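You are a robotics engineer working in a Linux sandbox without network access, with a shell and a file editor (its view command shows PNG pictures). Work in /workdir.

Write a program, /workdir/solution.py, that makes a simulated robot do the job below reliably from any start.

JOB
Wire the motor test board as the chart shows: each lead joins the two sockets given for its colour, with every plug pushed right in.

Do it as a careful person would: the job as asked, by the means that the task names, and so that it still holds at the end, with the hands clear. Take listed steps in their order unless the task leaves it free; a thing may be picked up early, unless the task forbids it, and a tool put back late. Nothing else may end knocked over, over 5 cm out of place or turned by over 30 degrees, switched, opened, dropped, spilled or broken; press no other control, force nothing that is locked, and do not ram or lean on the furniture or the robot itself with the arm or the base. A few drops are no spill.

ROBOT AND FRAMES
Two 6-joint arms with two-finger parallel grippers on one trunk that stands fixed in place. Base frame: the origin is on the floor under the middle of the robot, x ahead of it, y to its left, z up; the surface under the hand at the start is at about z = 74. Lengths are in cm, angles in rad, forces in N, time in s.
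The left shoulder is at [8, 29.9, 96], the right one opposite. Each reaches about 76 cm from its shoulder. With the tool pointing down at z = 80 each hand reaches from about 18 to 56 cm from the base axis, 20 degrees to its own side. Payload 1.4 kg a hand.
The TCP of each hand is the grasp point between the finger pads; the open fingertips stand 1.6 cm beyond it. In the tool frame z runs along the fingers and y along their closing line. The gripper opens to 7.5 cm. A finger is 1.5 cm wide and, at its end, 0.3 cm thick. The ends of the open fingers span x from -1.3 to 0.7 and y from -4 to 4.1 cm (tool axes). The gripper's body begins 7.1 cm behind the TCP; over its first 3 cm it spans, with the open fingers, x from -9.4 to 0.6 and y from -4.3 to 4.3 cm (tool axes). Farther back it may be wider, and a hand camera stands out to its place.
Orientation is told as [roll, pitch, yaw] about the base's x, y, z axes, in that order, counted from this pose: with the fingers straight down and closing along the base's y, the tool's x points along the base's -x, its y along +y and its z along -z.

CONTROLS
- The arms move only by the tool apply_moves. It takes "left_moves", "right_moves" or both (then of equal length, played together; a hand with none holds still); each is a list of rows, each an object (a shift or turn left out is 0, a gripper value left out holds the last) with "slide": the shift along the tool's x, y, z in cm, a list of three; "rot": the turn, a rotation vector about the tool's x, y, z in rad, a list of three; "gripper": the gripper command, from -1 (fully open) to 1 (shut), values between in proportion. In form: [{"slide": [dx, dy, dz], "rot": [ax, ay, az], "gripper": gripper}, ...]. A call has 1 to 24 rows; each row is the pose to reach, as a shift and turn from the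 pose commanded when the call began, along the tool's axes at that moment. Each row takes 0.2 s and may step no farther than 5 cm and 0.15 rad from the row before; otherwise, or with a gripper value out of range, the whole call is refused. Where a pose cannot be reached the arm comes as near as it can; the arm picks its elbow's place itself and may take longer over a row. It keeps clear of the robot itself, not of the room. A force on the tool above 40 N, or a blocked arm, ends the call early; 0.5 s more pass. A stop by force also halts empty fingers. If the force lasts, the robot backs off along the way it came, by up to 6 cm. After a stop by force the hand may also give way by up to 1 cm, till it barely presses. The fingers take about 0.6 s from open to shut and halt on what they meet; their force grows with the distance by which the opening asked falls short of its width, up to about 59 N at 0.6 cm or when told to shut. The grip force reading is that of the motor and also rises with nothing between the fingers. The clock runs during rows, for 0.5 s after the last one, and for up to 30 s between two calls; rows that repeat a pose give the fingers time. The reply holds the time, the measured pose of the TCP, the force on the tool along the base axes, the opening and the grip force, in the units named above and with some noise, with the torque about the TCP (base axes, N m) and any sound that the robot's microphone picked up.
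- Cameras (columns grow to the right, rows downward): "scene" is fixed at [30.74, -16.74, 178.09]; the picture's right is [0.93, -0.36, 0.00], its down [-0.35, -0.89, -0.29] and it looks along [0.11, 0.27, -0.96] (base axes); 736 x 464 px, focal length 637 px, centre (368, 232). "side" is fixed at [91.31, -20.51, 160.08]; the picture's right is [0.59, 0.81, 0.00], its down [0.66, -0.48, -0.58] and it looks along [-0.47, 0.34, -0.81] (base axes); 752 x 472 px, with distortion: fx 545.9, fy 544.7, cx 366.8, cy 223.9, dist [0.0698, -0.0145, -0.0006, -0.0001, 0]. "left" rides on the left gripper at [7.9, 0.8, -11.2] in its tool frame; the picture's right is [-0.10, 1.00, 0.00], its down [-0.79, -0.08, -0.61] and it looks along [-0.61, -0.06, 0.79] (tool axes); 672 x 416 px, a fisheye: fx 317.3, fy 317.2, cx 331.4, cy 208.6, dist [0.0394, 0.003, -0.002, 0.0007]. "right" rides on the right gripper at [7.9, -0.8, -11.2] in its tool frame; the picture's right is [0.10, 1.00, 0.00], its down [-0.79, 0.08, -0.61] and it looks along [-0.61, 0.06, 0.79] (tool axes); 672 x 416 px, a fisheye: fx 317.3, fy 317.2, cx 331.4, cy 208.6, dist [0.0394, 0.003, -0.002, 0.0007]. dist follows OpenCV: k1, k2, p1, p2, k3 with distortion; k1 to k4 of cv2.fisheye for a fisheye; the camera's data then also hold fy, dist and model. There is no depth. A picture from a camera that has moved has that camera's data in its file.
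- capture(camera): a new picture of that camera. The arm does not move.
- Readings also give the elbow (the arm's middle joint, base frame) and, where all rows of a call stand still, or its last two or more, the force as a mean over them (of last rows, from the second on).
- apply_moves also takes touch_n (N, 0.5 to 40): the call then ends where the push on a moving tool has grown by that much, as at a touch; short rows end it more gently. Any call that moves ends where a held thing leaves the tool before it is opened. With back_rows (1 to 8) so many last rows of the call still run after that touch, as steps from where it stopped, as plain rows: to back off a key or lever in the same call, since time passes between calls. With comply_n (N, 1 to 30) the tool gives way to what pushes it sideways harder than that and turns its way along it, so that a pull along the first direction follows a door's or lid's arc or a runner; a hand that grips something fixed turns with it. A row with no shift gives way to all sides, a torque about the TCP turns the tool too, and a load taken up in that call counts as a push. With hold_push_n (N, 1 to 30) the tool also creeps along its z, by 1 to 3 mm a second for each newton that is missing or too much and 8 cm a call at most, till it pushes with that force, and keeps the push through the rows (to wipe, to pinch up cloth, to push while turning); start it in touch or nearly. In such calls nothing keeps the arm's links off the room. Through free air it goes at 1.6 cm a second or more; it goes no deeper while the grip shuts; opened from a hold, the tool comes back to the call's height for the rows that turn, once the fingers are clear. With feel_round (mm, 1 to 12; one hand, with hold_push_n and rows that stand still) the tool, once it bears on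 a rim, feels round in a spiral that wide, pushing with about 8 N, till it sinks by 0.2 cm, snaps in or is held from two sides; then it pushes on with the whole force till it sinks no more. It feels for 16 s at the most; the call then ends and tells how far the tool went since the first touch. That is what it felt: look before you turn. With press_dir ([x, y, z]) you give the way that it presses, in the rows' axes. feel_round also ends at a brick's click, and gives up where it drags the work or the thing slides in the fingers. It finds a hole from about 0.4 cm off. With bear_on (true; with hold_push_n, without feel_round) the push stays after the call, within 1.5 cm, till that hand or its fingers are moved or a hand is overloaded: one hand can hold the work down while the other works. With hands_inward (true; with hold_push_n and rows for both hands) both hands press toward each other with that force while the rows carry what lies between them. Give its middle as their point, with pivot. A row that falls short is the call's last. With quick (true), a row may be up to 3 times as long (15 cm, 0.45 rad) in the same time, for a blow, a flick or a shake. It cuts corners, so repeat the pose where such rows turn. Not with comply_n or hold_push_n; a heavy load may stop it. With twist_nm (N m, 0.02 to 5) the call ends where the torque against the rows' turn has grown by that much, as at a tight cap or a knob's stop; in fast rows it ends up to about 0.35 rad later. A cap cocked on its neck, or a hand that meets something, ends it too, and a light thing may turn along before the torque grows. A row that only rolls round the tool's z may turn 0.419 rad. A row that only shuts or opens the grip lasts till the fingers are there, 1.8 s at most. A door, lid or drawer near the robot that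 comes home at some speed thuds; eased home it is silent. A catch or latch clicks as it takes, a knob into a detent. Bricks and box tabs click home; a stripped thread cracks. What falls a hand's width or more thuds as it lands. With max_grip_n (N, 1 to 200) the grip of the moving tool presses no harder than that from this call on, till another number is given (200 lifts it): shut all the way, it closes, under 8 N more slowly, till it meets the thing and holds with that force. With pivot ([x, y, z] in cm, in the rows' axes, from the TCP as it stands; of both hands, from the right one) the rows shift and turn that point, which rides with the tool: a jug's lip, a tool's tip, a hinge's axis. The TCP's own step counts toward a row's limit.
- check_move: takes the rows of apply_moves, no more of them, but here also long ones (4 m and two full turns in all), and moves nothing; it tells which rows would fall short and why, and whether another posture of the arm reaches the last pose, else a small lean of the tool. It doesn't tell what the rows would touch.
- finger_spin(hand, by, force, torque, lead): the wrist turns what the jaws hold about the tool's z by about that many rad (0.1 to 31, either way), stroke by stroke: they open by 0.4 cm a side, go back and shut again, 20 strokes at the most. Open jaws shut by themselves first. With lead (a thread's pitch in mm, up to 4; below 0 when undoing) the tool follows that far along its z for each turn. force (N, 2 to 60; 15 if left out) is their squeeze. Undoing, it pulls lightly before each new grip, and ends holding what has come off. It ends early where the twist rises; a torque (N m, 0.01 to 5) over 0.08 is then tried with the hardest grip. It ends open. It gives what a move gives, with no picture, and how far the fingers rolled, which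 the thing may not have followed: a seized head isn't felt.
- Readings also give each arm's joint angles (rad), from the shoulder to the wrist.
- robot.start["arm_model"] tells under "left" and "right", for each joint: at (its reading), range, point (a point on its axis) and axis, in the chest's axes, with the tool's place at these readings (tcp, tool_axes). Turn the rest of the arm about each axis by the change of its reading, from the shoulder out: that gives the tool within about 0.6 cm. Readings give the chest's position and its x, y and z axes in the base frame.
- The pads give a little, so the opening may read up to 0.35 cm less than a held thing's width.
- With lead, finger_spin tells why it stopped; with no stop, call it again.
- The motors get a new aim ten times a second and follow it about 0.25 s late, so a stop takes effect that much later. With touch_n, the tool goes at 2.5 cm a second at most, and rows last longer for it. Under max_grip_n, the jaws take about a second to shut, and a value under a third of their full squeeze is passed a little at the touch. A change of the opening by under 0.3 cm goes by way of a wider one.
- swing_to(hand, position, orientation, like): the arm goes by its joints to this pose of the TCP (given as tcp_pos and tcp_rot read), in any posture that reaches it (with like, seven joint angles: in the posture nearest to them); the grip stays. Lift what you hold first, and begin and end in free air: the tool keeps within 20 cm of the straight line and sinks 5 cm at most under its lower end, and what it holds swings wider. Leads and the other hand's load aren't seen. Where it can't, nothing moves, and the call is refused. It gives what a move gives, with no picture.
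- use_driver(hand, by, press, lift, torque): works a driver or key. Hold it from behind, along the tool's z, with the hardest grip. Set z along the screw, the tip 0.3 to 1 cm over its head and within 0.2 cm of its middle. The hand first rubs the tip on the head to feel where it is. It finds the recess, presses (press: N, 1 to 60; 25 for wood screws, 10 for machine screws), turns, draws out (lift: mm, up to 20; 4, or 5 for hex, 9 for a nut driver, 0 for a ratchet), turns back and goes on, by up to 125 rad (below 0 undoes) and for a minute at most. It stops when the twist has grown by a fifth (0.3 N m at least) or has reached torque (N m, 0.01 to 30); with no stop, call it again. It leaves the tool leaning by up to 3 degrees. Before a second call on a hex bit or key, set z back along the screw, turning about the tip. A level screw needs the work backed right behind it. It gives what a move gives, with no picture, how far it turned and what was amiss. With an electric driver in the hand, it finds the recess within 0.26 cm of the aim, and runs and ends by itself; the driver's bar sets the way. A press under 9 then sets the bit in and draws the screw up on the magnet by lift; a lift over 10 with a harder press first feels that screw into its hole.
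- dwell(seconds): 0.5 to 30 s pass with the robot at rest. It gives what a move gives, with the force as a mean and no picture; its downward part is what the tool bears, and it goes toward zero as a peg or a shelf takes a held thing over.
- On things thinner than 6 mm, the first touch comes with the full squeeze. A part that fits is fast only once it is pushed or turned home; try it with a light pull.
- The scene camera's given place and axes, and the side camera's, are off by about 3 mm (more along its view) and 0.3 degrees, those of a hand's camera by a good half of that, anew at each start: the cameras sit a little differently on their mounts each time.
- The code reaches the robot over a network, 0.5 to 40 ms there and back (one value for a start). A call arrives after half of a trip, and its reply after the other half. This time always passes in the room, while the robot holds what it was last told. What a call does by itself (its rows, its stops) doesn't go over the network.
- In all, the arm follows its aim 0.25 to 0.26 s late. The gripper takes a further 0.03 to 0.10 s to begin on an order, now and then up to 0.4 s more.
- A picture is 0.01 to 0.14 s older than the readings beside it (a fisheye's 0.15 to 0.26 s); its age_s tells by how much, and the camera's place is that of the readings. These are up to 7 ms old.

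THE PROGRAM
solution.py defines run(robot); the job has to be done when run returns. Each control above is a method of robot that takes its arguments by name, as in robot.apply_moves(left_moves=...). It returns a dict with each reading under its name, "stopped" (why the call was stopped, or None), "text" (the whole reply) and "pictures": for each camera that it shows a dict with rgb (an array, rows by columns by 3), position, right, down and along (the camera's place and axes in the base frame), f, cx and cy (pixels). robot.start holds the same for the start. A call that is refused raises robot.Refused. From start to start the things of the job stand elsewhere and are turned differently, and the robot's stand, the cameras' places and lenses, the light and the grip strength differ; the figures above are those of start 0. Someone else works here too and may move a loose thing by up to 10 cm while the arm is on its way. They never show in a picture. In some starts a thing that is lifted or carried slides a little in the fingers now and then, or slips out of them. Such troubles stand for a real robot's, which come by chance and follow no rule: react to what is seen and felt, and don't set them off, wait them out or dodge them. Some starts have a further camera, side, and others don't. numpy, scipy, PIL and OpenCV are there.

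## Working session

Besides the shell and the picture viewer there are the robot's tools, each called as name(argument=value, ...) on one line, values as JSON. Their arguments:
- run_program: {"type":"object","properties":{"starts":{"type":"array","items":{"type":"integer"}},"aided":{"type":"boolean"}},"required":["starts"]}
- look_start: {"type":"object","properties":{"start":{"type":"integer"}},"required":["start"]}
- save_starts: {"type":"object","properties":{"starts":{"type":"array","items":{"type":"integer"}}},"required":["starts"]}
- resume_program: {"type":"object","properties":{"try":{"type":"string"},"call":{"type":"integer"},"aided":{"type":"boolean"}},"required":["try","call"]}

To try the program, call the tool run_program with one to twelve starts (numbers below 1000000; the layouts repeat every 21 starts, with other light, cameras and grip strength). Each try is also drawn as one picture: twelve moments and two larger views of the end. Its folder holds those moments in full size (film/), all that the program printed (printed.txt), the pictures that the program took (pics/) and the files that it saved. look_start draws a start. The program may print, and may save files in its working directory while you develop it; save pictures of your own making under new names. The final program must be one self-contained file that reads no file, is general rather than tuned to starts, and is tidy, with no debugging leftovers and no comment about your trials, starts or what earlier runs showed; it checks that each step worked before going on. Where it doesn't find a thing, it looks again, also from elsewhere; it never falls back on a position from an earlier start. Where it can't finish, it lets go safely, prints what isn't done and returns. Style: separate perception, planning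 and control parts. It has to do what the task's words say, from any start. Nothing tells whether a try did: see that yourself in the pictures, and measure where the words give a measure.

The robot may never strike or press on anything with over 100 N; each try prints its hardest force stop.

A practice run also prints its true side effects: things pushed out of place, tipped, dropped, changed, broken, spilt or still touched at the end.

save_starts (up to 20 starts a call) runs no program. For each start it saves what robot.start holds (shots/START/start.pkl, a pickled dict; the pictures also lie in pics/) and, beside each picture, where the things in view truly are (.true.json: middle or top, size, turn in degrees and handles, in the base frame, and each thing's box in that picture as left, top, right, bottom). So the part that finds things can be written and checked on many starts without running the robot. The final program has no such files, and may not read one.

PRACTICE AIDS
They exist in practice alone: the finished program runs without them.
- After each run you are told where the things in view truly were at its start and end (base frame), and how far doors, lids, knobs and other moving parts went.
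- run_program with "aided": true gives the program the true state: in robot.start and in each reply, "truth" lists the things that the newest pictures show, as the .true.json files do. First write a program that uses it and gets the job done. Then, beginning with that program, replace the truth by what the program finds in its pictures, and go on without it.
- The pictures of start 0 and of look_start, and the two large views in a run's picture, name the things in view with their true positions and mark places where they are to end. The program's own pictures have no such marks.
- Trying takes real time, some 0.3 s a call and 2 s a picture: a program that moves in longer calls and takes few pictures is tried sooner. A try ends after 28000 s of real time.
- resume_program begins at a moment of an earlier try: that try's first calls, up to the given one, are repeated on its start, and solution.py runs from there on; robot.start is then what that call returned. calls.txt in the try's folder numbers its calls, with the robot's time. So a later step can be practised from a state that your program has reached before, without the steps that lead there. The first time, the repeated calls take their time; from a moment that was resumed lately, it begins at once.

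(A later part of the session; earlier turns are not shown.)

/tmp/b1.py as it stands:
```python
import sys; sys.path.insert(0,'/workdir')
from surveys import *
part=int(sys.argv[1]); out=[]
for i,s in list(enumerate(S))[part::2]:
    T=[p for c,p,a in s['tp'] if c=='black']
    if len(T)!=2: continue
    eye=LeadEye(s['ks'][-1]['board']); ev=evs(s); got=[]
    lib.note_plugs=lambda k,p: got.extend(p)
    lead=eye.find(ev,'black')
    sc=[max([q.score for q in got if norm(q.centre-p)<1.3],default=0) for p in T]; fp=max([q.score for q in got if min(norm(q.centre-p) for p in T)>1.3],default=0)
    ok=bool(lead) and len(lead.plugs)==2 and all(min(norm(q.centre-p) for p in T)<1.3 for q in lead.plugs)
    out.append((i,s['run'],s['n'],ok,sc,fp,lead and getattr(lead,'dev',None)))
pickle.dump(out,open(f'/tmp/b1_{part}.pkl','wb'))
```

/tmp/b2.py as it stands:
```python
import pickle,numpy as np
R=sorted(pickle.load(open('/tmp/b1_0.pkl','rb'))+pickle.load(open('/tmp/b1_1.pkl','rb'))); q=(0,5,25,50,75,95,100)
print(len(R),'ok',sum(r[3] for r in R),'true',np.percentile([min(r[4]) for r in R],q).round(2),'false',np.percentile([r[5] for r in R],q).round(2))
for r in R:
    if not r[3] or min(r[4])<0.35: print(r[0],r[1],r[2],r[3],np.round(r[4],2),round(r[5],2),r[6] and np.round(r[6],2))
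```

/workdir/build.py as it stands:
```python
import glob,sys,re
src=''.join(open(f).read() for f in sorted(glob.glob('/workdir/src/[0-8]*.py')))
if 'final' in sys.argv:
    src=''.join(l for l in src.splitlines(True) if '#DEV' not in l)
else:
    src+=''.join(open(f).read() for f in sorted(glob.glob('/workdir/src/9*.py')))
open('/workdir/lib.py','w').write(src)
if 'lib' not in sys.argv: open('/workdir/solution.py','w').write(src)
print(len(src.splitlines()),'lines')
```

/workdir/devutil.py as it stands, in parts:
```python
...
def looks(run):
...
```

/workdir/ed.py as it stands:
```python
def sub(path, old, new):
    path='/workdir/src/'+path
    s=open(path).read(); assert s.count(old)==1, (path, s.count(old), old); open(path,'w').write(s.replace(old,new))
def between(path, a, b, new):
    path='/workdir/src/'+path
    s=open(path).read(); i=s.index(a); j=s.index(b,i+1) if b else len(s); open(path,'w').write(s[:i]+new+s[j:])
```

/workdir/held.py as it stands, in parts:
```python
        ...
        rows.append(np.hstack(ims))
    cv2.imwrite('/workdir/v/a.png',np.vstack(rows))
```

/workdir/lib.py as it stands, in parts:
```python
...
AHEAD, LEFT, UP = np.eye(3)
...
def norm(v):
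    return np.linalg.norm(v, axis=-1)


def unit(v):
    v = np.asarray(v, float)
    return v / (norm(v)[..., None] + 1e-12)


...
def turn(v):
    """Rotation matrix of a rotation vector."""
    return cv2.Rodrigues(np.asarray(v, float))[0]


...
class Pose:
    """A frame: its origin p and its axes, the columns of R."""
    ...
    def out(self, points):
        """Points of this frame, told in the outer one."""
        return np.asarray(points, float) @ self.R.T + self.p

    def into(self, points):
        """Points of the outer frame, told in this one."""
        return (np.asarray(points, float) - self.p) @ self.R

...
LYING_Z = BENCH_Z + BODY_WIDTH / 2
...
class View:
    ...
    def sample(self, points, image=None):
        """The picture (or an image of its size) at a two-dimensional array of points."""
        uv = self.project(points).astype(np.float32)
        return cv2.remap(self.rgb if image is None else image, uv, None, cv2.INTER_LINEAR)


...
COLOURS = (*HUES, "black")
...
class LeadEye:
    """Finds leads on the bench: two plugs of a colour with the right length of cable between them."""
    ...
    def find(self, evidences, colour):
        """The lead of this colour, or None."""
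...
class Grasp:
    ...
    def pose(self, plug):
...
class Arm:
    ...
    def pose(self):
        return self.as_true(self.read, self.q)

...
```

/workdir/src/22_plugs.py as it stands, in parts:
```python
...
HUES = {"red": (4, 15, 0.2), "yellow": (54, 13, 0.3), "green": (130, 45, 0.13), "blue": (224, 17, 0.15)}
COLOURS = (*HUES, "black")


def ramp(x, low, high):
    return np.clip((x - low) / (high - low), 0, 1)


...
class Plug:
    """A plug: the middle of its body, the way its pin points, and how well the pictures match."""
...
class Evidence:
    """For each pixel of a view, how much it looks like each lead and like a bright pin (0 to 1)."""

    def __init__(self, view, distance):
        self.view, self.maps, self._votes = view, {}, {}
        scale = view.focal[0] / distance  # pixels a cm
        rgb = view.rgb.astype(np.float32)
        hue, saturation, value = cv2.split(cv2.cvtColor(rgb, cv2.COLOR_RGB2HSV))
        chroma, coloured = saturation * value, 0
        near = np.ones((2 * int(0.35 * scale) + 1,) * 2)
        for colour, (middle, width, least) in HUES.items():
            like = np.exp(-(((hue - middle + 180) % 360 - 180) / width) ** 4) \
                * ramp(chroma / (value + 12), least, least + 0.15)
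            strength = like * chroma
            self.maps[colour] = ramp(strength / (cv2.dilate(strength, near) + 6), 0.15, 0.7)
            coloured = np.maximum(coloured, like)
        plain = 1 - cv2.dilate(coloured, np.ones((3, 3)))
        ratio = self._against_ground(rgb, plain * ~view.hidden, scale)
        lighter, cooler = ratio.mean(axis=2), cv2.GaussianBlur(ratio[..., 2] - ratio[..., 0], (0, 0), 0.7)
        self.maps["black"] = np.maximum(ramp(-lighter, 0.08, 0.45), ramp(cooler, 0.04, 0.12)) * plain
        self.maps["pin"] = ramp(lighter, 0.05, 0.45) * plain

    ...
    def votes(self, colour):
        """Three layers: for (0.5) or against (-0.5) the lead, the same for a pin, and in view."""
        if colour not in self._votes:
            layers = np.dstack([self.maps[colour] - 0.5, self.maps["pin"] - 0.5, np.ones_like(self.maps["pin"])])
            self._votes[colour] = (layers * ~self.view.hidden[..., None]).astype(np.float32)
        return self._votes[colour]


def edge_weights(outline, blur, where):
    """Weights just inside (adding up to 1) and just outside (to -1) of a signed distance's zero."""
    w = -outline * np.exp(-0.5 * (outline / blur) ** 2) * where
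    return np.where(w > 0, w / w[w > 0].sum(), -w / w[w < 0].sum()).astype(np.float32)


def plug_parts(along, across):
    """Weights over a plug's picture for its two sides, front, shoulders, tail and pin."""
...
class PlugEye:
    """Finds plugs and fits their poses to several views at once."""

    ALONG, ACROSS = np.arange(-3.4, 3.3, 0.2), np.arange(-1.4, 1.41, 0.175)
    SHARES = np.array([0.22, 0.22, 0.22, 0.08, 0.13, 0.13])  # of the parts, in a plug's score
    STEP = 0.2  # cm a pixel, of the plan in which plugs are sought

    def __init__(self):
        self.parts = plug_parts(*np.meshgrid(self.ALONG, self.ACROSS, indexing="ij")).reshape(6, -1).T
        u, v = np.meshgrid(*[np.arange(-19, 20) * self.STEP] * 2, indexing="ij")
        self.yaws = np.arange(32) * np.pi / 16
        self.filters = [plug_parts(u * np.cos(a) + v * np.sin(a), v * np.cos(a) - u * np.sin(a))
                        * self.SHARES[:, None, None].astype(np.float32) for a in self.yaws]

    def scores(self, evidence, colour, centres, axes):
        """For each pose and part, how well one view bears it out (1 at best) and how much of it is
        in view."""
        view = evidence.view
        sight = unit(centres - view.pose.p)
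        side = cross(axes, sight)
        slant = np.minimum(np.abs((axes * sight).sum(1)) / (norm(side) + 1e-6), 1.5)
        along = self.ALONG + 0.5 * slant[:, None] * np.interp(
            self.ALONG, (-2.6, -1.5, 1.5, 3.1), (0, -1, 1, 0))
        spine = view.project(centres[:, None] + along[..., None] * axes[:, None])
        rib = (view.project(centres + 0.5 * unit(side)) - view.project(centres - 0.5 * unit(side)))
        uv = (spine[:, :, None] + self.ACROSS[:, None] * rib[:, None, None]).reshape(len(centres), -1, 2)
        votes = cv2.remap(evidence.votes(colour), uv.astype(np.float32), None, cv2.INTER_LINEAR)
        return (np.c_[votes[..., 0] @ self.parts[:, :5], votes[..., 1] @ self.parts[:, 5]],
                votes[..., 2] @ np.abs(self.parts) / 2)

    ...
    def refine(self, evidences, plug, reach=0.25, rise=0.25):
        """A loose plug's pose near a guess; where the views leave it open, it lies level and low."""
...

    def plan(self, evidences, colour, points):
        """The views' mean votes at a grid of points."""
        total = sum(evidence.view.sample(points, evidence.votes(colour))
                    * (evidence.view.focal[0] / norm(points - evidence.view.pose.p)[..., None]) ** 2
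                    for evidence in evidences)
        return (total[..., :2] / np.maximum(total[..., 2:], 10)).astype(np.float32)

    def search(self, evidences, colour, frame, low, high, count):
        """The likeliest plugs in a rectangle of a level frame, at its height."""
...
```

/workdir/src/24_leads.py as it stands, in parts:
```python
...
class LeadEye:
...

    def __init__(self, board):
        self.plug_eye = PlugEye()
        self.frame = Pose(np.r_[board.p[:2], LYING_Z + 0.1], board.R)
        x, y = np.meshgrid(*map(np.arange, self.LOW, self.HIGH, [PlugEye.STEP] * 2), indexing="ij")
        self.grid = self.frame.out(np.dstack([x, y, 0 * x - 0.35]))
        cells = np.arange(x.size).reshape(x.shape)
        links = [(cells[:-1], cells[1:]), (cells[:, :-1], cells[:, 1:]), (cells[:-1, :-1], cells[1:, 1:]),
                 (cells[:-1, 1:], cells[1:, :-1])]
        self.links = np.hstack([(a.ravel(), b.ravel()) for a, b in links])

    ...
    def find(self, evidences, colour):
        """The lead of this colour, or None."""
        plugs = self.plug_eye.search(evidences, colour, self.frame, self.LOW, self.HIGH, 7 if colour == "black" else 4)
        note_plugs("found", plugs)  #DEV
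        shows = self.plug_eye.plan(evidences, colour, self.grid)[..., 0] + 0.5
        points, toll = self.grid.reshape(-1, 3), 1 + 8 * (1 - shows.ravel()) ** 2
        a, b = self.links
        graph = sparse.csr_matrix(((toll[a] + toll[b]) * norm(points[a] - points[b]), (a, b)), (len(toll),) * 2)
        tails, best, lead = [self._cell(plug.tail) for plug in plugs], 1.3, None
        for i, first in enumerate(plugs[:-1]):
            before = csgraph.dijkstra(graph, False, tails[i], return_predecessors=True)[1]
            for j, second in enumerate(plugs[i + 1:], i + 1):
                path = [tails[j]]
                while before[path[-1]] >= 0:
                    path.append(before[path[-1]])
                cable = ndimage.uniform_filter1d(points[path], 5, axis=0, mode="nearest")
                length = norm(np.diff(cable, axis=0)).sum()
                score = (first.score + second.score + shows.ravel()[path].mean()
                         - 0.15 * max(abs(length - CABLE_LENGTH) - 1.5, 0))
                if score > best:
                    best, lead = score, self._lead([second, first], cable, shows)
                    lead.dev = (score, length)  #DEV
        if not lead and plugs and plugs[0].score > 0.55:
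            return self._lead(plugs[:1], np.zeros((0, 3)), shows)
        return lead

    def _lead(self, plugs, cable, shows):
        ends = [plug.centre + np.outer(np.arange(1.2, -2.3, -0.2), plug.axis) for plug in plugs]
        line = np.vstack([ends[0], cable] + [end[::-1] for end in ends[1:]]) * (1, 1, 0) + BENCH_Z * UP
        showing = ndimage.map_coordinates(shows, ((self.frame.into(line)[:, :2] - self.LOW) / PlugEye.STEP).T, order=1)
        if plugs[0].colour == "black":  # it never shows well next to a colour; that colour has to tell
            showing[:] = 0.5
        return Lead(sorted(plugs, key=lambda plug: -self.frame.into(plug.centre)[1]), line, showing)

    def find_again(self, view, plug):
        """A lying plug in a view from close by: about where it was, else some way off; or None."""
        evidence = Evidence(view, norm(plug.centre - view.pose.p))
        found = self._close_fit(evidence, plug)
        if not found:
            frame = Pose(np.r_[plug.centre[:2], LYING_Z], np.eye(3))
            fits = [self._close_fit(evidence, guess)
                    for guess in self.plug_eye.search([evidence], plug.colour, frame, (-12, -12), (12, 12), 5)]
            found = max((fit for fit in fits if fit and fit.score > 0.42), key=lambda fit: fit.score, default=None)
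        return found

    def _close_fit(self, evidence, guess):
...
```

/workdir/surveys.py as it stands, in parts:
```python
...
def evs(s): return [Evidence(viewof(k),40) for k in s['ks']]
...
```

```bash
cd /workdir; cat src/50_control.py; cat devutil.py; cat ed.py; cat nt.sh; cat lk.py
```

```text
# ----------------------------------------------------------------------------------------------
# Control
# ----------------------------------------------------------------------------------------------

MAX_ROWS = 24


class Trouble(Exception):
    """A step didn't work; the message says what was seen or felt."""


class Arm:
    """The state of one arm: what it reads, what it was told, where it truly is and what it holds."""

    def __init__(self, hand, start):
        chest = Pose(start["chest position"], orthonormal(np.array(start["chest axes"]).T))
        self.hand = hand
        self.chain = Chain(start["arm_model"][hand], chest)
        self.calibration = Calibration(self.chain)
        self.update(start)
        self.command = self.read
        self.mount = self.read.inv() * View(start["pictures"][hand]).pose
        self.held = None  # a plug, in the tool frame

    def update(self, reply):
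        def reading(name):
            return np.array(reply[f"{self.hand}_{name}"], float)
        self.read = Pose(reading("tcp_pos"),
                         Rotation.from_euler("xyz", reading("tcp_rot")).as_matrix() @ TOOL_DOWN)
        self.joint_angles = reading("joint angles")
        self.q = self.joint_angles[JOINTS]
        self.opening = float(reading("opening"))
        self.force = reading("mean force" if f"{self.hand}_mean force" in reply else "force")
        self.torque = reading("wrist_torque")

    @property
    def pose(self):
        return self.as_true(self.read, self.q)

    def as_true(self, read, q):
        return read.moved(self.calibration.twist(q))

    def as_read(self, pose, q):
        return pose.moved(-self.calibration.twist(q))

    def felt_at(self, point):
        """The force on a point under the TCP. The torque tells its sideways part a second time."""
        x, y, z = self.read.R @ point / 100
        down = self.force[2]
        return (self.force + ((self.torque[1] + x * down) / z, (y * down - self.torque[0]) / z, down)) / 2

    def pose_bearing(self, point):
        """The tool's true pose while a force on a point of it bends the wrist."""
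        J = self.chain.jacobian(self.q, point)
        return self.pose.moved(self.chain.jacobian(self.q) @ (UNREAD_GIVE * (self.felt_at(point) @ J[:3]) / 100))

    def pressing_on(self, point, twist, force):
        """The command under which a point of the tool goes on by a twist and pushes harder by a force."""
        J = self.chain.jacobian(self.q, point)
        q, _ = self.chain.inverse(self.command, self.q)
        step = np.linalg.solve(J, twist) + JOINT_GIVE * (force @ J[:3]) / 100
        return self.command.moved(self.chain.forward(q).twist_to(self.chain.forward(q + step)))


def steps_between(a, b, stride, swing=0.13):
    """Poses from a (left out) to b that lie no more than a stride and a swing apart."""
    twist = a.twist_to(b)
    n = int(max(norm(twist[:3]) / stride, norm(twist[3:]) / swing)) + 1
    return [a.moved(twist * (i + 1) / n) for i in range(n)]


class Rig:
    """Both arms and the cameras."""

    def __init__(self, robot):
        self.robot = robot
        self.arms = {hand: Arm(hand, robot.start) for hand in HANDS}

    def _note(self, reply):
        for arm in self.arms.values():
            arm.update(reply)

    def play(self, tracks, grips=None, rest=0):
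        """Command the hands through poses, a row each; returns what was heard on the way."""
        grips, heard = grips or {}, ""
        tracks = {hand: list(tracks.get(hand, [])) or [self.arms[hand].command]
                  for hand in HANDS if hand in tracks or hand in grips}
        for hand, track in tracks.items():
            track[:1] = steps_between(self.arms[hand].command, track[0], 4.0, 0.14)
        length = max(map(len, tracks.values())) + rest
        for first in range(0, length, MAX_ROWS):
            rows = range(first, min(first + MAX_ROWS, length))
            parts = {hand: [track[min(i, len(track) - 1)] for i in rows] for hand, track in tracks.items()}
            try:
                reply = self.robot.apply_moves(**{f"{hand}_moves": self._rows(hand, part, grips.get(hand))
                                                  for hand, part in parts.items()})
            except self.robot.Refused as refusal:
                raise Trouble(f"a move was refused ({refusal})") from refusal
            heard += str(reply.get("heard", ""))
            self._note(reply)
            for hand, part in parts.items():
                self.arms[hand].command = part[-1]
            if reply["stopped"] or "out of reach" in reply["text"]:
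                lacks = [self.arms[hand].read.twist_to(self.arms[hand].command) for hand in parts]
                for hand in parts:
                    self.anchor(hand)
                if reply["stopped"] or any(norm(lack[:3]) > 1.2 or norm(lack[3:]) > 0.1 for lack in lacks):
                    raise Trouble(f"a move ended early ({reply['stopped'] or 'a pose was out of reach'})")
        return heard

    def _rows(self, hand, poses, opening):
        origin, rows = self.arms[hand].command.inv(), []
        for pose in poses:
            step = origin * pose
            rows.append({"slide": step.p.tolist(), "rot": turn_of(step.R).tolist()})
            if opening is not None:
                rows[-1]["gripper"] = float(np.clip(1 - 2 * opening / FULL_OPENING, -1, 1))
        return rows

    def follow(self, ways, grips=None, rest=2):
        """Go through stops, a row each."""
        self.play({hand: [self.arms[hand].as_read(stop.pose, stop.q) for stop in way]
                   for hand, way in ways.items()}, grips, rest)

    def anchor(self, hand):
        """Rows count from a command that isn't told; a swing to where the hand is makes it known."""
        arm = self.arms[hand]
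        arm.command = arm.read
        try:
            self._note(self.robot.swing_to(
                hand=hand, position=arm.read.p.tolist(), like=arm.joint_angles.tolist(),
                orientation=Rotation.from_matrix(arm.read.R @ TOOL_DOWN).as_euler("xyz").tolist()))
        except self.robot.Refused:
            self._note(self.robot.dwell(seconds=0.5))

    def nudge(self, hand, goal, stride=1.5, rest=1, opening=None):
        """A short straight move by as much as the tool truly lacks to the goal."""
        arm = self.arms[hand]
        command = arm.command.moved(arm.read.twist_to(arm.as_read(goal, arm.q)))
        self.play({hand: steps_between(arm.command, command, stride)}, {hand: opening}, rest)

    def shift(self, hand, by, stride=1.5, rest=1):
        command = self.arms[hand].command
        self.play({hand: steps_between(command, command.shifted(by), stride)}, rest=rest)

    def aim(self, hand, point, target, within, tries=5):
        """Shift the tool till a point of it is at the target; the joints stick, so it takes tries."""
        arm = self.arms[hand]
        for _ in range(tries):
            lack = target - arm.pose.out(point)
            if norm(lack * (1, 1, 0.5)) < within:
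                break
            self.shift(hand, lack * (1.0 if norm(lack) > 0.4 else 0.8))

    def push(self, hand, point, twist, force):
        """Let a point of the tool go on by a twist and push harder by a force."""
        arm = self.arms[hand]
        return self.play({hand: steps_between(arm.command, arm.pressing_on(point, twist, force), 0.7)}, rest=2)

    def drive(self, hand, point, axes, rise, harder):
        """One step up or down of a point that runs in a guide: the tool is turned back to these axes
        and gives way to the side load."""
        arm = self.arms[hand]
        twist = np.r_[rise * UP, 0.5 * turn_of(axes @ arm.pose_bearing(point).R.T)]
        return self.push(hand, point, twist,
                         0.7 * np.clip(arm.felt_at(point), -4, 4) * (1, 1, 0) + np.sign(rise) * harder * UP)

    def ease(self, hand, point):
        """Take the load off a point of the tool that is held fast."""
        arm = self.arms[hand]
        for share in (0.75, 0.7, 0.6):
            load = arm.felt_at(point) - UP
            if norm(load) < 2.5:
                break
            self.push(hand, point, np.zeros(6), share * load)

    def wiggle(self, hand):
        """Move the tool round in a small level spiral, and back."""
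        command, turns = self.arms[hand].command, np.arange(1, 22) / 7
        return self.play({hand: [command.shifted(0.25 * min(t / 2, 1) * heading(2 * np.pi * t)) for t in turns]
                          + [command]}, rest=2)

    def grip(self, hand, opening):
        self.play({}, {hand: opening}, rest=1)

    def picture(self, camera):
        """A new view; that of a hand is placed where the hand is thought to be, with both hands
        marked as being in the way."""
        view = View(self.robot.capture(camera=camera)["pictures"][camera])
        if camera in self.arms:
            arm = self.arms[camera]
            arm.read = view.pose * arm.mount.inv()
            view = view.at(arm.pose * arm.mount)
        return view

    def hide_hands(self, view, camera, margin=3):
        """The view with the hands marked as being in the way."""
        view = view.at(view.pose)
        view.hidden = np.zeros_like(view.hidden)
        for hand, arm in self.arms.items():
            for piece in hand_pieces(arm.opening)[:-1 if hand == camera else None]:
                view.hide(arm.pose.out(piece), margin)
        return view
import sys; sys.path.insert(0,'/workdir')
from lib import *
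import pickle,time,json,glob,os
from mont import mont
np.set_printoptions(precision=3,suppress=True,linewidth=200)
def loadpic(png):
    j=json.load(open(png[:-4]+'.json')); j['rgb']=cv2.imread(png)[...,::-1]; return j
def hide_own(view,pic,tool,opening):
    for s in (1,-1):
        f=finger_points(opening,s)
        for k in range(0,len(f)-4,4): view.hide(tool.out(f[k:k+8]))
    view.hide(tool.out(list(itertools.product((-9.4,0.7),(-5.5,5.5),(-7.1,-10)))))
def readpose(d,h): return Pose(d[h+'_tcp_pos'],Rotation.from_euler('xyz',d[h+'_tcp_rot']).as_matrix()@TOOL_DOWN)
def bgr(v): return np.ascontiguousarray(v.rgb[...,::-1])
def trueplugs(things):
    "colour, body centre, axis"
    out=[]
    for t in things:
        if t['name'].endswith(' plug'):
            c=t['name'].split()[0]; p=np.array(t['centre']); L=[u for u in things if u['name']==c+' test lead']
            a=None
            if L:
                C=np.array(L[0]['corners']); e=C[np.argmin(np.abs(norm(C-p)-2.5))]
                if abs(norm(e-p)-2.5)<.3: a=unit(p-e)
            out.append((c,p-(0.4*a if a is not None else 0),a))
    return out
def shot(s):
    d=pickle.load(open(f'/workdir/shots/{s}/start.pkl','rb')); th={}
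    for f in glob.glob(f'/workdir/shots/{s}/pics/*.true.json'):
        for t in json.load(open(f))['things']: th[(t['name'],tuple(t['centre']))]=t
    return d,list(th.values())
def fixedviews():
    for s,(bp,vs,tp) in pickle.load(open('/workdir/v/fixed.pkl','rb')).items():
        V={}
        for c,(pic,p,R,hid) in vs.items():
            v=View(pic); v.pose=Pose(p,R); v.hidden=hid; V[c]=v
        yield s,Pose(bp,np.eye(3)),V,tp
class FakeArm: pass
def looks(run):
    "each look of a run: dict with view (as fixed), hand, arms, truth"
    d=glob.glob(f'/workdir/runs/{run}*')[0]; L=pickle.load(open(d+'/log.pkl','rb'))
    files=[f for f in sorted(glob.glob(d+'/pics/*.png'),key=lambda f:int(os.path.basename(f).split('_')[0])) if not os.path.basename(f).startswith('000')]
    caps=[e[1] for e in L if e[0]=='call' and e[2]=='capture']; fn=dict(zip(caps,files[-len(caps):] if len(files)>len(caps) else files)); out={}
    for e in L:
        if e[0]=='look' and e[1] in fn:
            _,n,hand,pose,fixed,arms,seated,board,truth=e; A={}
            for h,(p,R,o,held,q,rp,rR) in arms.items():
                a=FakeArm(); a.pose=Pose(p,R); a.opening=o; a.held=held and Plug(*held); a.q=q; a.read=Pose(rp,rR); A[h]=a
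            out[n]=dict(n=n,file=fn[n],hand=hand,pose=Pose(*pose),fixed=fixed,arms=A,seated=seated,board=Pose(*board),truth=truth)
    return L,out
def viewof(k,margin=3,arms=None):
    v=View(loadpic(k['file'])).at(k['pose']); r=FakeArm(); r.arms=arms or k['arms']
    return v if margin is None else Rig.hide_hands(r,v,k['hand'],margin)
def draw_outline(plug,k=4,w=45,h=65):
    eyes,fr=plug.dev; ims=[]
    for e in eyes:
        c=e.view.project(fr.out([.5,0,0])).astype(int); im=bgr(e.view).copy(); im[e.view.hidden]=im[e.view.hidden]*.8+(40,0,0)
        im=cv2.copyMakeBorder(im,h,h,w,w,0)[max(c[1],0):c[1]+2*h,max(c[0],0):c[0]+2*w]; im=cv2.resize((255*(im/255)**.7).astype(np.uint8),None,fx=k,fy=k,interpolation=cv2.INTER_CUBIC)
        for u in e.view.project(fr.out(e.points.reshape(-1,3))): cv2.circle(im,tuple(((u-c+(w,h)+.5)*k-.5).round().astype(int).tolist()),1,(255,0,255),-1)
        ims.append(im)
    return ims
def sub(path, old, new):
    path='/workdir/src/'+path
    s=open(path).read(); assert s.count(old)==1, (path, s.count(old), old); open(path,'w').write(s.replace(old,new))
def between(path, a, b, new):
    path='/workdir/src/'+path
    s=open(path).read(); i=s.index(a); j=s.index(b,i+1) if b else len(s); open(path,'w').write(s[:i]+new+s[j:])
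#!/bin/bash
# nt.sh run [pattern to drop]
grep -v "${2:- push \| tip \| found }" runs/$1*/notes.txt | cut -c1-${3:-190}
import sys; from devutil import *
L,K=looks(sys.argv[1]); ns=[int(a) for a in sys.argv[2].split(',')] if sys.argv[2]!='-' else list(K)[-6:]
ks=[K[min(K,key=lambda k:abs(k-n))] for n in ns]
mont([k['file'] for k in ks],int(sys.argv[3]),float(sys.argv[4]),labels=[f"{k['n']} {k['hand']}" for k in ks])
```

```bash
cd /workdir; cp -r src /tmp/src_before_black; cat > /tmp/e1.py <<'EOF'
import sys; sys.path.insert(0,'/workdir')
from ed import *
sub('22_plugs.py','''    """For each pixel of a view, how much it looks like each lead and like a bright pin (0 to 1)."""
''','''    """For each pixel of a view, how much it looks like each lead, like a bright pin, and like a thin dark
    or bright line without colour (0 to 1)."""
''')
sub('22_plugs.py','''        plain = 1 - cv2.dilate(coloured, np.ones((3, 3)))
''','''        level = cv2.GaussianBlur(np.log(rgb.mean(axis=2) + 8), (0, 0), 0.5)
        disc = cv2.getStructuringElement(cv2.MORPH_ELLIPSE, (2 * int(0.45 * scale) + 1,) * 2)
        plain = 1 - cv2.dilate(np.max(list(self.maps.values()), axis=0), np.ones((5, 5)))
        self.maps["dark line"] = ramp(cv2.morphologyEx(level, cv2.MORPH_BLACKHAT, disc), 0.06, 0.3) * plain
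        self.maps["bright line"] = ramp(cv2.morphologyEx(level, cv2.MORPH_TOPHAT, disc), 0.08, 0.35) * plain
        plain = 1 - cv2.dilate(coloured, np.ones((3, 3)))
''')
EOF
python3 /tmp/e1.py; python3 build.py lib; cat > /tmp/c1.py <<'EOF'
import sys; sys.path.insert(0,'/workdir')
from surveys import *
print(len(S))
for i,s in enumerate(S):
    if any(c=='black' for c,_,_ in s['tp']): print(i,s['run'],s['n'],len(s['tp']),end=' | ')
EOF
python3 /tmp/c1.py
```

```text
2190 lines
139
0 019_start0 11 10 | 1 019_start0 79 8 | 2 019_start0 150 6 | 19 022_start43 12 10 | 20 022_start43 79 8 | 21 022_start43 148 6 | 22 022_start43 220 4 | 24 022_start45 13 10 | 25 022_start45 86 8 | 26 022_start45 159 6 | 27 022_start45 231 4 | 29 022_start51 12 10 | 30 022_start51 105 8 | 31 022_start51 173 6 | 32 022_start51 240 4 | 33 022_start51 334 2 | 34 022_start51 343 2 | 35 022_start55 12 10 | 36 022_start55 79 8 | 37 022_start55 148 6 | 38 022_start55 167 6 | 39 022_start55 173 6 | 40 022_start55 202 6 | 41 022_start55 208 6 | 42 022_start55 234 6 | 43 022_start55 240 6 | 44 022_start55 276 6 | 45 022_start55 282 6 | 46 022_start55 312 6 | 47 022_start55 318 6 | 62 024_start71 13 10 | 69 024_start74 12 10 | 70 024_start74 82 8 | 71 024_start74 152 6 | 72 024_start74 218 4 | 75 024_start75 12 10 | 76 024_start75 77 8 | 77 024_start75 144 6 | 87 024_start76 12 10 | 88 024_start76 77 8 | 89 024_start76 147 6 | 90 024_start76 164 6 | 91 024_start76 231 4 | 92 024_start76 300 2 | 93 025_start40 12 10 | 94 025_start43 12 10 | 95 025_start71 13 10 | 96 025_start74 12 10 | 97 026_start73 15 10 | 102 026_start78 12 10 | 103 026_start78 84 8 | 104 026_start78 155 6 | 107 026_start79 15 10 | 108 026_start79 86 8 | 109 026_start79 158 6 | 112 026_start83 15 10 | 113 026_start83 87 8 | 114 026_start83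 159 6 | 118 027_start86 12 10 | 119 027_start86 88 8 | 120 027_start86 158 6 | 123 027_start88 13 10 | 124 027_start88 108 8 | 125 027_start88 183 6 | 128 027_start89 15 10 | 129 027_start89 87 8 | 130 027_start89 164 6 | 133 027_start90 13 10 | 134 027_start90 82 8 | 135 027_start90 150 6 | 136 027_start90 271 4 | 137 027_start90 348 2 | 138 027_start90 354 2 | 
```

```bash
cd /workdir; python3 - <<'EOF'
from devutil import *
L,K=looks('027_start90'); k=K[13]
for t in k['truth']:
    if 'lead' in t['name']: print({a:(b if a!='corners' else np.array(b).round(1).tolist()) for a,b in t.items()})
EOF
cat mont.py
```

```text
{'name': 'blue test lead', 'centre': [28.1, -14.7, 74.4], 'corners': [[24.3, 1.2, 74.6], [34.2, -30.0, 74.6], [34.2, -30.0, 74.6], [24.3, 1.2, 74.6]], 'top_z': 74.6}
{'name': 'red test lead', 'centre': [26.4, -11.6, 74.3], 'corners': [[24.4, -27.9, 74.6], [24.4, -27.9, 74.6], [28.4, 4.8, 74.6], [28.4, 4.8, 74.6]], 'top_z': 74.6}
{'name': 'black test lead', 'centre': [30.7, -11.0, 74.4], 'corners': [[27.8, -27.1, 74.6], [27.8, -27.1, 74.6], [31.9, 5.5, 74.6], [31.9, 5.5, 74.6]], 'top_z': 74.6}
{'name': 'yellow test lead', 'centre': [34.4, 0.5, 74.3], 'corners': [[32.3, 16.8, 74.6], [36.0, -15.9, 74.6], [36.0, -15.9, 74.6], [32.3, 16.8, 74.6]], 'top_z': 74.6}
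{'name': 'green test lead', 'centre': [38.2, -0.1, 74.3], 'corners': [[35.9, 16.2, 74.6], [40.2, -16.5, 74.6], [40.2, -16.5, 74.6], [35.9, 16.2, 74.6]], 'top_z': 74.6}
import sys,cv2,numpy as np
def mont(ims,cols=2,scale=1.0,out='v/a.png',labels=None):
    ims=[cv2.imread(i) if isinstance(i,str) else i for i in ims]
    ims=[cv2.resize(i,None,fx=scale,fy=scale,interpolation=cv2.INTER_CUBIC if scale>1 else cv2.INTER_AREA) for i in ims]
    if labels:
        for i,l in zip(ims,labels): cv2.putText(i,str(l),(4,16),0,0.5,(0,0,0),3); cv2.putText(i,str(l),(4,16),0,0.5,(0,255,255),1)
    h=max(i.shape[0] for i in ims); w=max(i.shape[1] for i in ims)
    ims=[cv2.copyMakeBorder(i,0,h-i.shape[0],0,w-i.shape[1],0) for i in ims]
    while len(ims)%cols: ims.append(np.zeros_like(ims[0]))
    cv2.imwrite(out,np.vstack([np.hstack(ims[i:i+cols]) for i in range(0,len(ims),cols)]))
if __name__=='__main__':
    import os
    mont(sys.argv[3:],int(sys.argv[1]),float(sys.argv[2]),labels=[os.path.basename(a) for a in sys.argv[3:]])
```

```bash
cd /workdir; cat > /tmp/e2.py <<'EOF'
import sys; sys.path.insert(0,'/workdir')
from ed import *
between('22_plugs.py','    def plan(self, evidences, colour, points):',None,'''    def search(self, evidences, colour, points, count):
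        """The likeliest plugs at a level grid of points."""
        if colour == "black":
            return self._search_black(evidences, points, count)
        plan, found = plan_of(evidences, colour, points), []
        responses = np.array([cv2.filter2D(plan[..., 0], -1, f[:5].sum(0)) + cv2.filter2D(plan[..., 1], -1, f[5])
                              for f in self.filters])
        for peak in self._peaks(responses, colour, points, count, 0.17):
            found.append(max((self.refine(evidences, Plug(colour, peak.centre, way)) for way in (peak.axis, -peak.axis)),
                             key=lambda plug: plug.score))
        found.sort(key=lambda plug: -plug.score)
        return [plug for i, plug in enumerate(found)
                if plug.score > 0.25 and all(norm(plug.centre - other.centre) > 2.0 for other in found[:i])]

    def _search_black(self, evidences, points, count):
        """A black plug may mirror the light and be no darker than the bench. It shows as the thick end of
        a dark line, with a bright pin and nothing dark ahead of it."""
        dark, line, pin = (plan_of(evidences, name, points - lower * UP)[..., 0] + 0.5
                           for name, lower in (("black", 0), ("dark line", CABLE_DROP), ("bright line", 0)))
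        body, wide_line, wide_pin = np.maximum(dark, line), *(cv2.dilate(m, np.ones((3, 3))) for m in (line, pin))
        responses = []
        for along, across in self.turned:
            def mean(layer, back, front, right, left):
                weights = np.prod([ramp(d, -0.1, 0.1) for d in (along - back, front - along, across - right, left - across)], 0)
                return cv2.filter2D(layer, -1, (weights / weights.sum()).astype(np.float32))

            def both(layer, back, front, near, far):
                return np.array([mean(layer, back, front, near, far), mean(layer, back, front, -far, -near)])
            tail = mean(wide_line, -4.2, -1.9, -0.1, 0.1) - both(line, -4.2, -2.2, 0.7, 1.1).mean(0)
            halves = both(body, -1.4, 1.4, 0.2, 0.6)
            responses.append(0.5 * np.minimum(tail, halves.mean(0)) + 0.2 * halves.min(0)
                             + 0.3 * mean(wide_pin, 1.8, 3.1, -0.1, 0.1) - 0.4 * mean(body, 2.6, 4.6, -0.6, 0.6)
                             - 0.2 * both(dark, -1.4, 1.4, 1.1, 1.7).min(0))
        return self._peaks(0.8 * np.array(responses), "black", points, count, 0.25)

    def _peaks(self, responses, colour, points, count, least):
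        """Plugs at the highest responses, which are told for each yaw and point."""
        best, found, ahead = responses.max(axis=0), [], unit(points[1, 0] - points[0, 0])
        while len(found) < count and best.max() > least:
            i, j = np.unravel_index(best.argmax(), best.shape)
            found.append(Plug(colour, points[i, j], turn(self.yaws[responses[:, i, j].argmax()] * UP) @ ahead,
                              float(best[i, j])))
            best[norm(points - points[i, j]) < 2.4] = 0
        return found
''')
sub('22_plugs.py','''def edge_weights(outline''','''def level_grid(frame, low, high):
    """The points of a plan: a rectangle of a level frame, at its height."""
    x, y = np.meshgrid(*map(np.arange, low, high, (PLAN_STEP, PLAN_STEP)), indexing="ij")
    return frame.out(np.dstack([x, y, 0 * x]))


def plan_of(evidences, name, points):
    """The views' mean votes at a grid of points; sharper views count for more."""
    total = sum(evidence.view.sample(points, evidence.votes(name))
                * (evidence.view.focal[0] / norm(points - evidence.view.pose.p)[..., None]) ** 2
                for evidence in evidences)
    return (total[..., :2] / np.maximum(total[..., 2:], 10)).astype(np.float32)


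def edge_weights(outline''')
sub('22_plugs.py','''COLOURS = (*HUES, "black")
''','''COLOURS = (*HUES, "black")
PLAN_STEP = 0.2  # cm a pixel, of the plans in which leads are sought
CABLE_DROP = 0.35  # how much lower than its plugs a lying cable is
''')
between('22_plugs.py','    STEP = 0.2  # cm a pixel','    def scores(','''
    def __init__(self):
        self.parts = plug_parts(*np.meshgrid(self.ALONG, self.ACROSS, indexing="ij")).reshape(6, -1).T
        u, v = np.meshgrid(*[np.arange(-24, 25) * PLAN_STEP] * 2, indexing="ij")
        self.yaws = np.arange(32) * np.pi / 16
        self.turned = [(u * np.cos(a) + v * np.sin(a), v * np.cos(a) - u * np.sin(a)) for a in self.yaws]
        self.filters = [plug_parts(*grid)[:, 5:-5, 5:-5] * self.SHARES[:, None, None].astype(np.float32)
                        for grid in self.turned]

''')
between('24_leads.py','    def __init__(self, board):','        cells = np','''    def __init__(self, board):
        self.plug_eye = PlugEye()
        self.frame = Pose(np.r_[board.p[:2], LYING_Z + 0.1], board.R)
        self.grid = level_grid(self.frame, self.LOW, self.HIGH) - CABLE_DROP * UP
''')
sub('24_leads.py','np.arange(x.size).reshape(x.shape)','np.arange(self.grid.size // 3).reshape(self.grid.shape[:2])')
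sub('24_leads.py','''self.plug_eye.search(evidences, colour, self.frame, self.LOW, self.HIGH, 7 if colour == "black" else 4)''','''self.plug_eye.search(evidences, colour, self.grid + CABLE_DROP * UP, 4)''')
sub('24_leads.py','''self.plug_eye.plan(evidences, colour, self.grid)[..., 0] + 0.5''','''plan_of(evidences, "dark line" if colour == "black" else colour, self.grid)[..., 0] + 0.5''')
sub('24_leads.py','PlugEye.STEP).T','PLAN_STEP).T')
sub('24_leads.py','''            frame = Pose(np.r_[plug.centre[:2], LYING_Z], np.eye(3))
            fits = [self._close_fit(evidence, guess)
                    for guess in self.plug_eye.search([evidence], plug.colour, frame, (-12, -12), (12, 12), 5)]
''','''            points = level_grid(Pose(np.r_[plug.centre[:2], LYING_Z], np.eye(3)), (-14, -14), (14, 14))
            fits = [self._close_fit(evidence, guess) for guess in self.plug_eye.search([evidence], plug.colour, points, 4)]
''')
EOF
python3 /tmp/e2.py; python3 build.py lib; time ( (python3 /tmp/b1.py 0 & python3 /tmp/b1.py 1; wait); python3 /tmp/b2.py )
```

```text
2221 lines
73 ok 67 true [0.   0.33 0.58 0.63 0.65 0.67 0.7 ] false [0.29 0.3  0.39 0.43 0.48 0.52 0.55]
38 022_start55 167 False [0.69 0.43] 0.29 None
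39 022_start55 173 False [0.67 0.35] 0.3 None
40 022_start55 202 False [0.58 0.  ] 0.32 None
41 022_start55 208 False [0.54 0.29] 0.31 None
42 022_start55 234 False [0.58 0.  ] 0.33 None
43 022_start55 240 False [0.52 0.3 ] 0.3 None
real	0m57.958s
user	1m51.361s
sys	0m0.427s
```

```bash
cd /workdir; cat > /tmp/c2.py <<'EOF'
import sys; sys.path.insert(0,'/workdir')
from surveys import *
rows=[]
for a in sys.argv[2:]:
    s=S[int(a)]; eye=LeadEye(s['ks'][-1]['board']); ev=evs(s); got=[]
    lib.note_plugs=lambda k,p: got.extend(p)
    G=level_grid(eye.frame,eye.LOW,eye.HIGH)-CABLE_DROP*UP
    G=cv2.resize(G,None,fx=2,fy=2,interpolation=cv2.INTER_LINEAR)
    W=[e.view.sample(G,(~e.view.hidden).astype(np.float32))/norm(G-e.view.pose.p)**8 for e in ev]
    rgb=(sum(e.view.sample(G)*w[...,None] for e,w in zip(ev,W))/(sum(W)[...,None]+1e-30)).astype(np.uint8)[...,::-1].copy()
    m=cv2.resize(plan_of(ev,'dark line',eye.grid)[...,0]+.5,None,fx=2,fy=2); m=np.dstack([(m*255).clip(0,255).astype(np.uint8)]*3).copy()
    px=lambda p:tuple(((eye.frame.into(p)[:2]-eye.LOW)/.1)[::-1].round().astype(int).tolist())
    for col in (COLOURS if sys.argv[1]=='all' else ['black']):
        got.clear(); lead=eye.find(ev,col); c=dict(red=(0,0,255),yellow=(0,255,255),green=(0,255,0),blue=(255,128,0),black=(255,0,255))[col]
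        if col=='black':
            for p in got: cv2.arrowedLine(m,px(p.centre),px(p.centre+3*p.axis),(0,165,255),1)
        if lead:
            for p in lead.line[::4]: cv2.circle(m,px(p),1,c,-1)
            print(a,col,np.round(getattr(lead,'dev',0),2),[round(p.score,2) for p in got])
    rows.append(np.hstack([rgb[::-1,::-1],m[::-1,::-1]]))
cv2.imwrite('/workdir/v/a.png',np.vstack(rows))
EOF
python3 /tmp/c2.py black 133 38 42 29
```

```text
133 black [ 2.18 32.61] [0.63, 0.59, 0.5, 0.47]
38 black 0 [0.69, 0.43, 0.29, 0.28]
42 black 0 [0.58, 0.33, 0.3, 0.28]
29 black [ 2.22 32.8 ] [0.67, 0.62, 0.52, 0.41]
```

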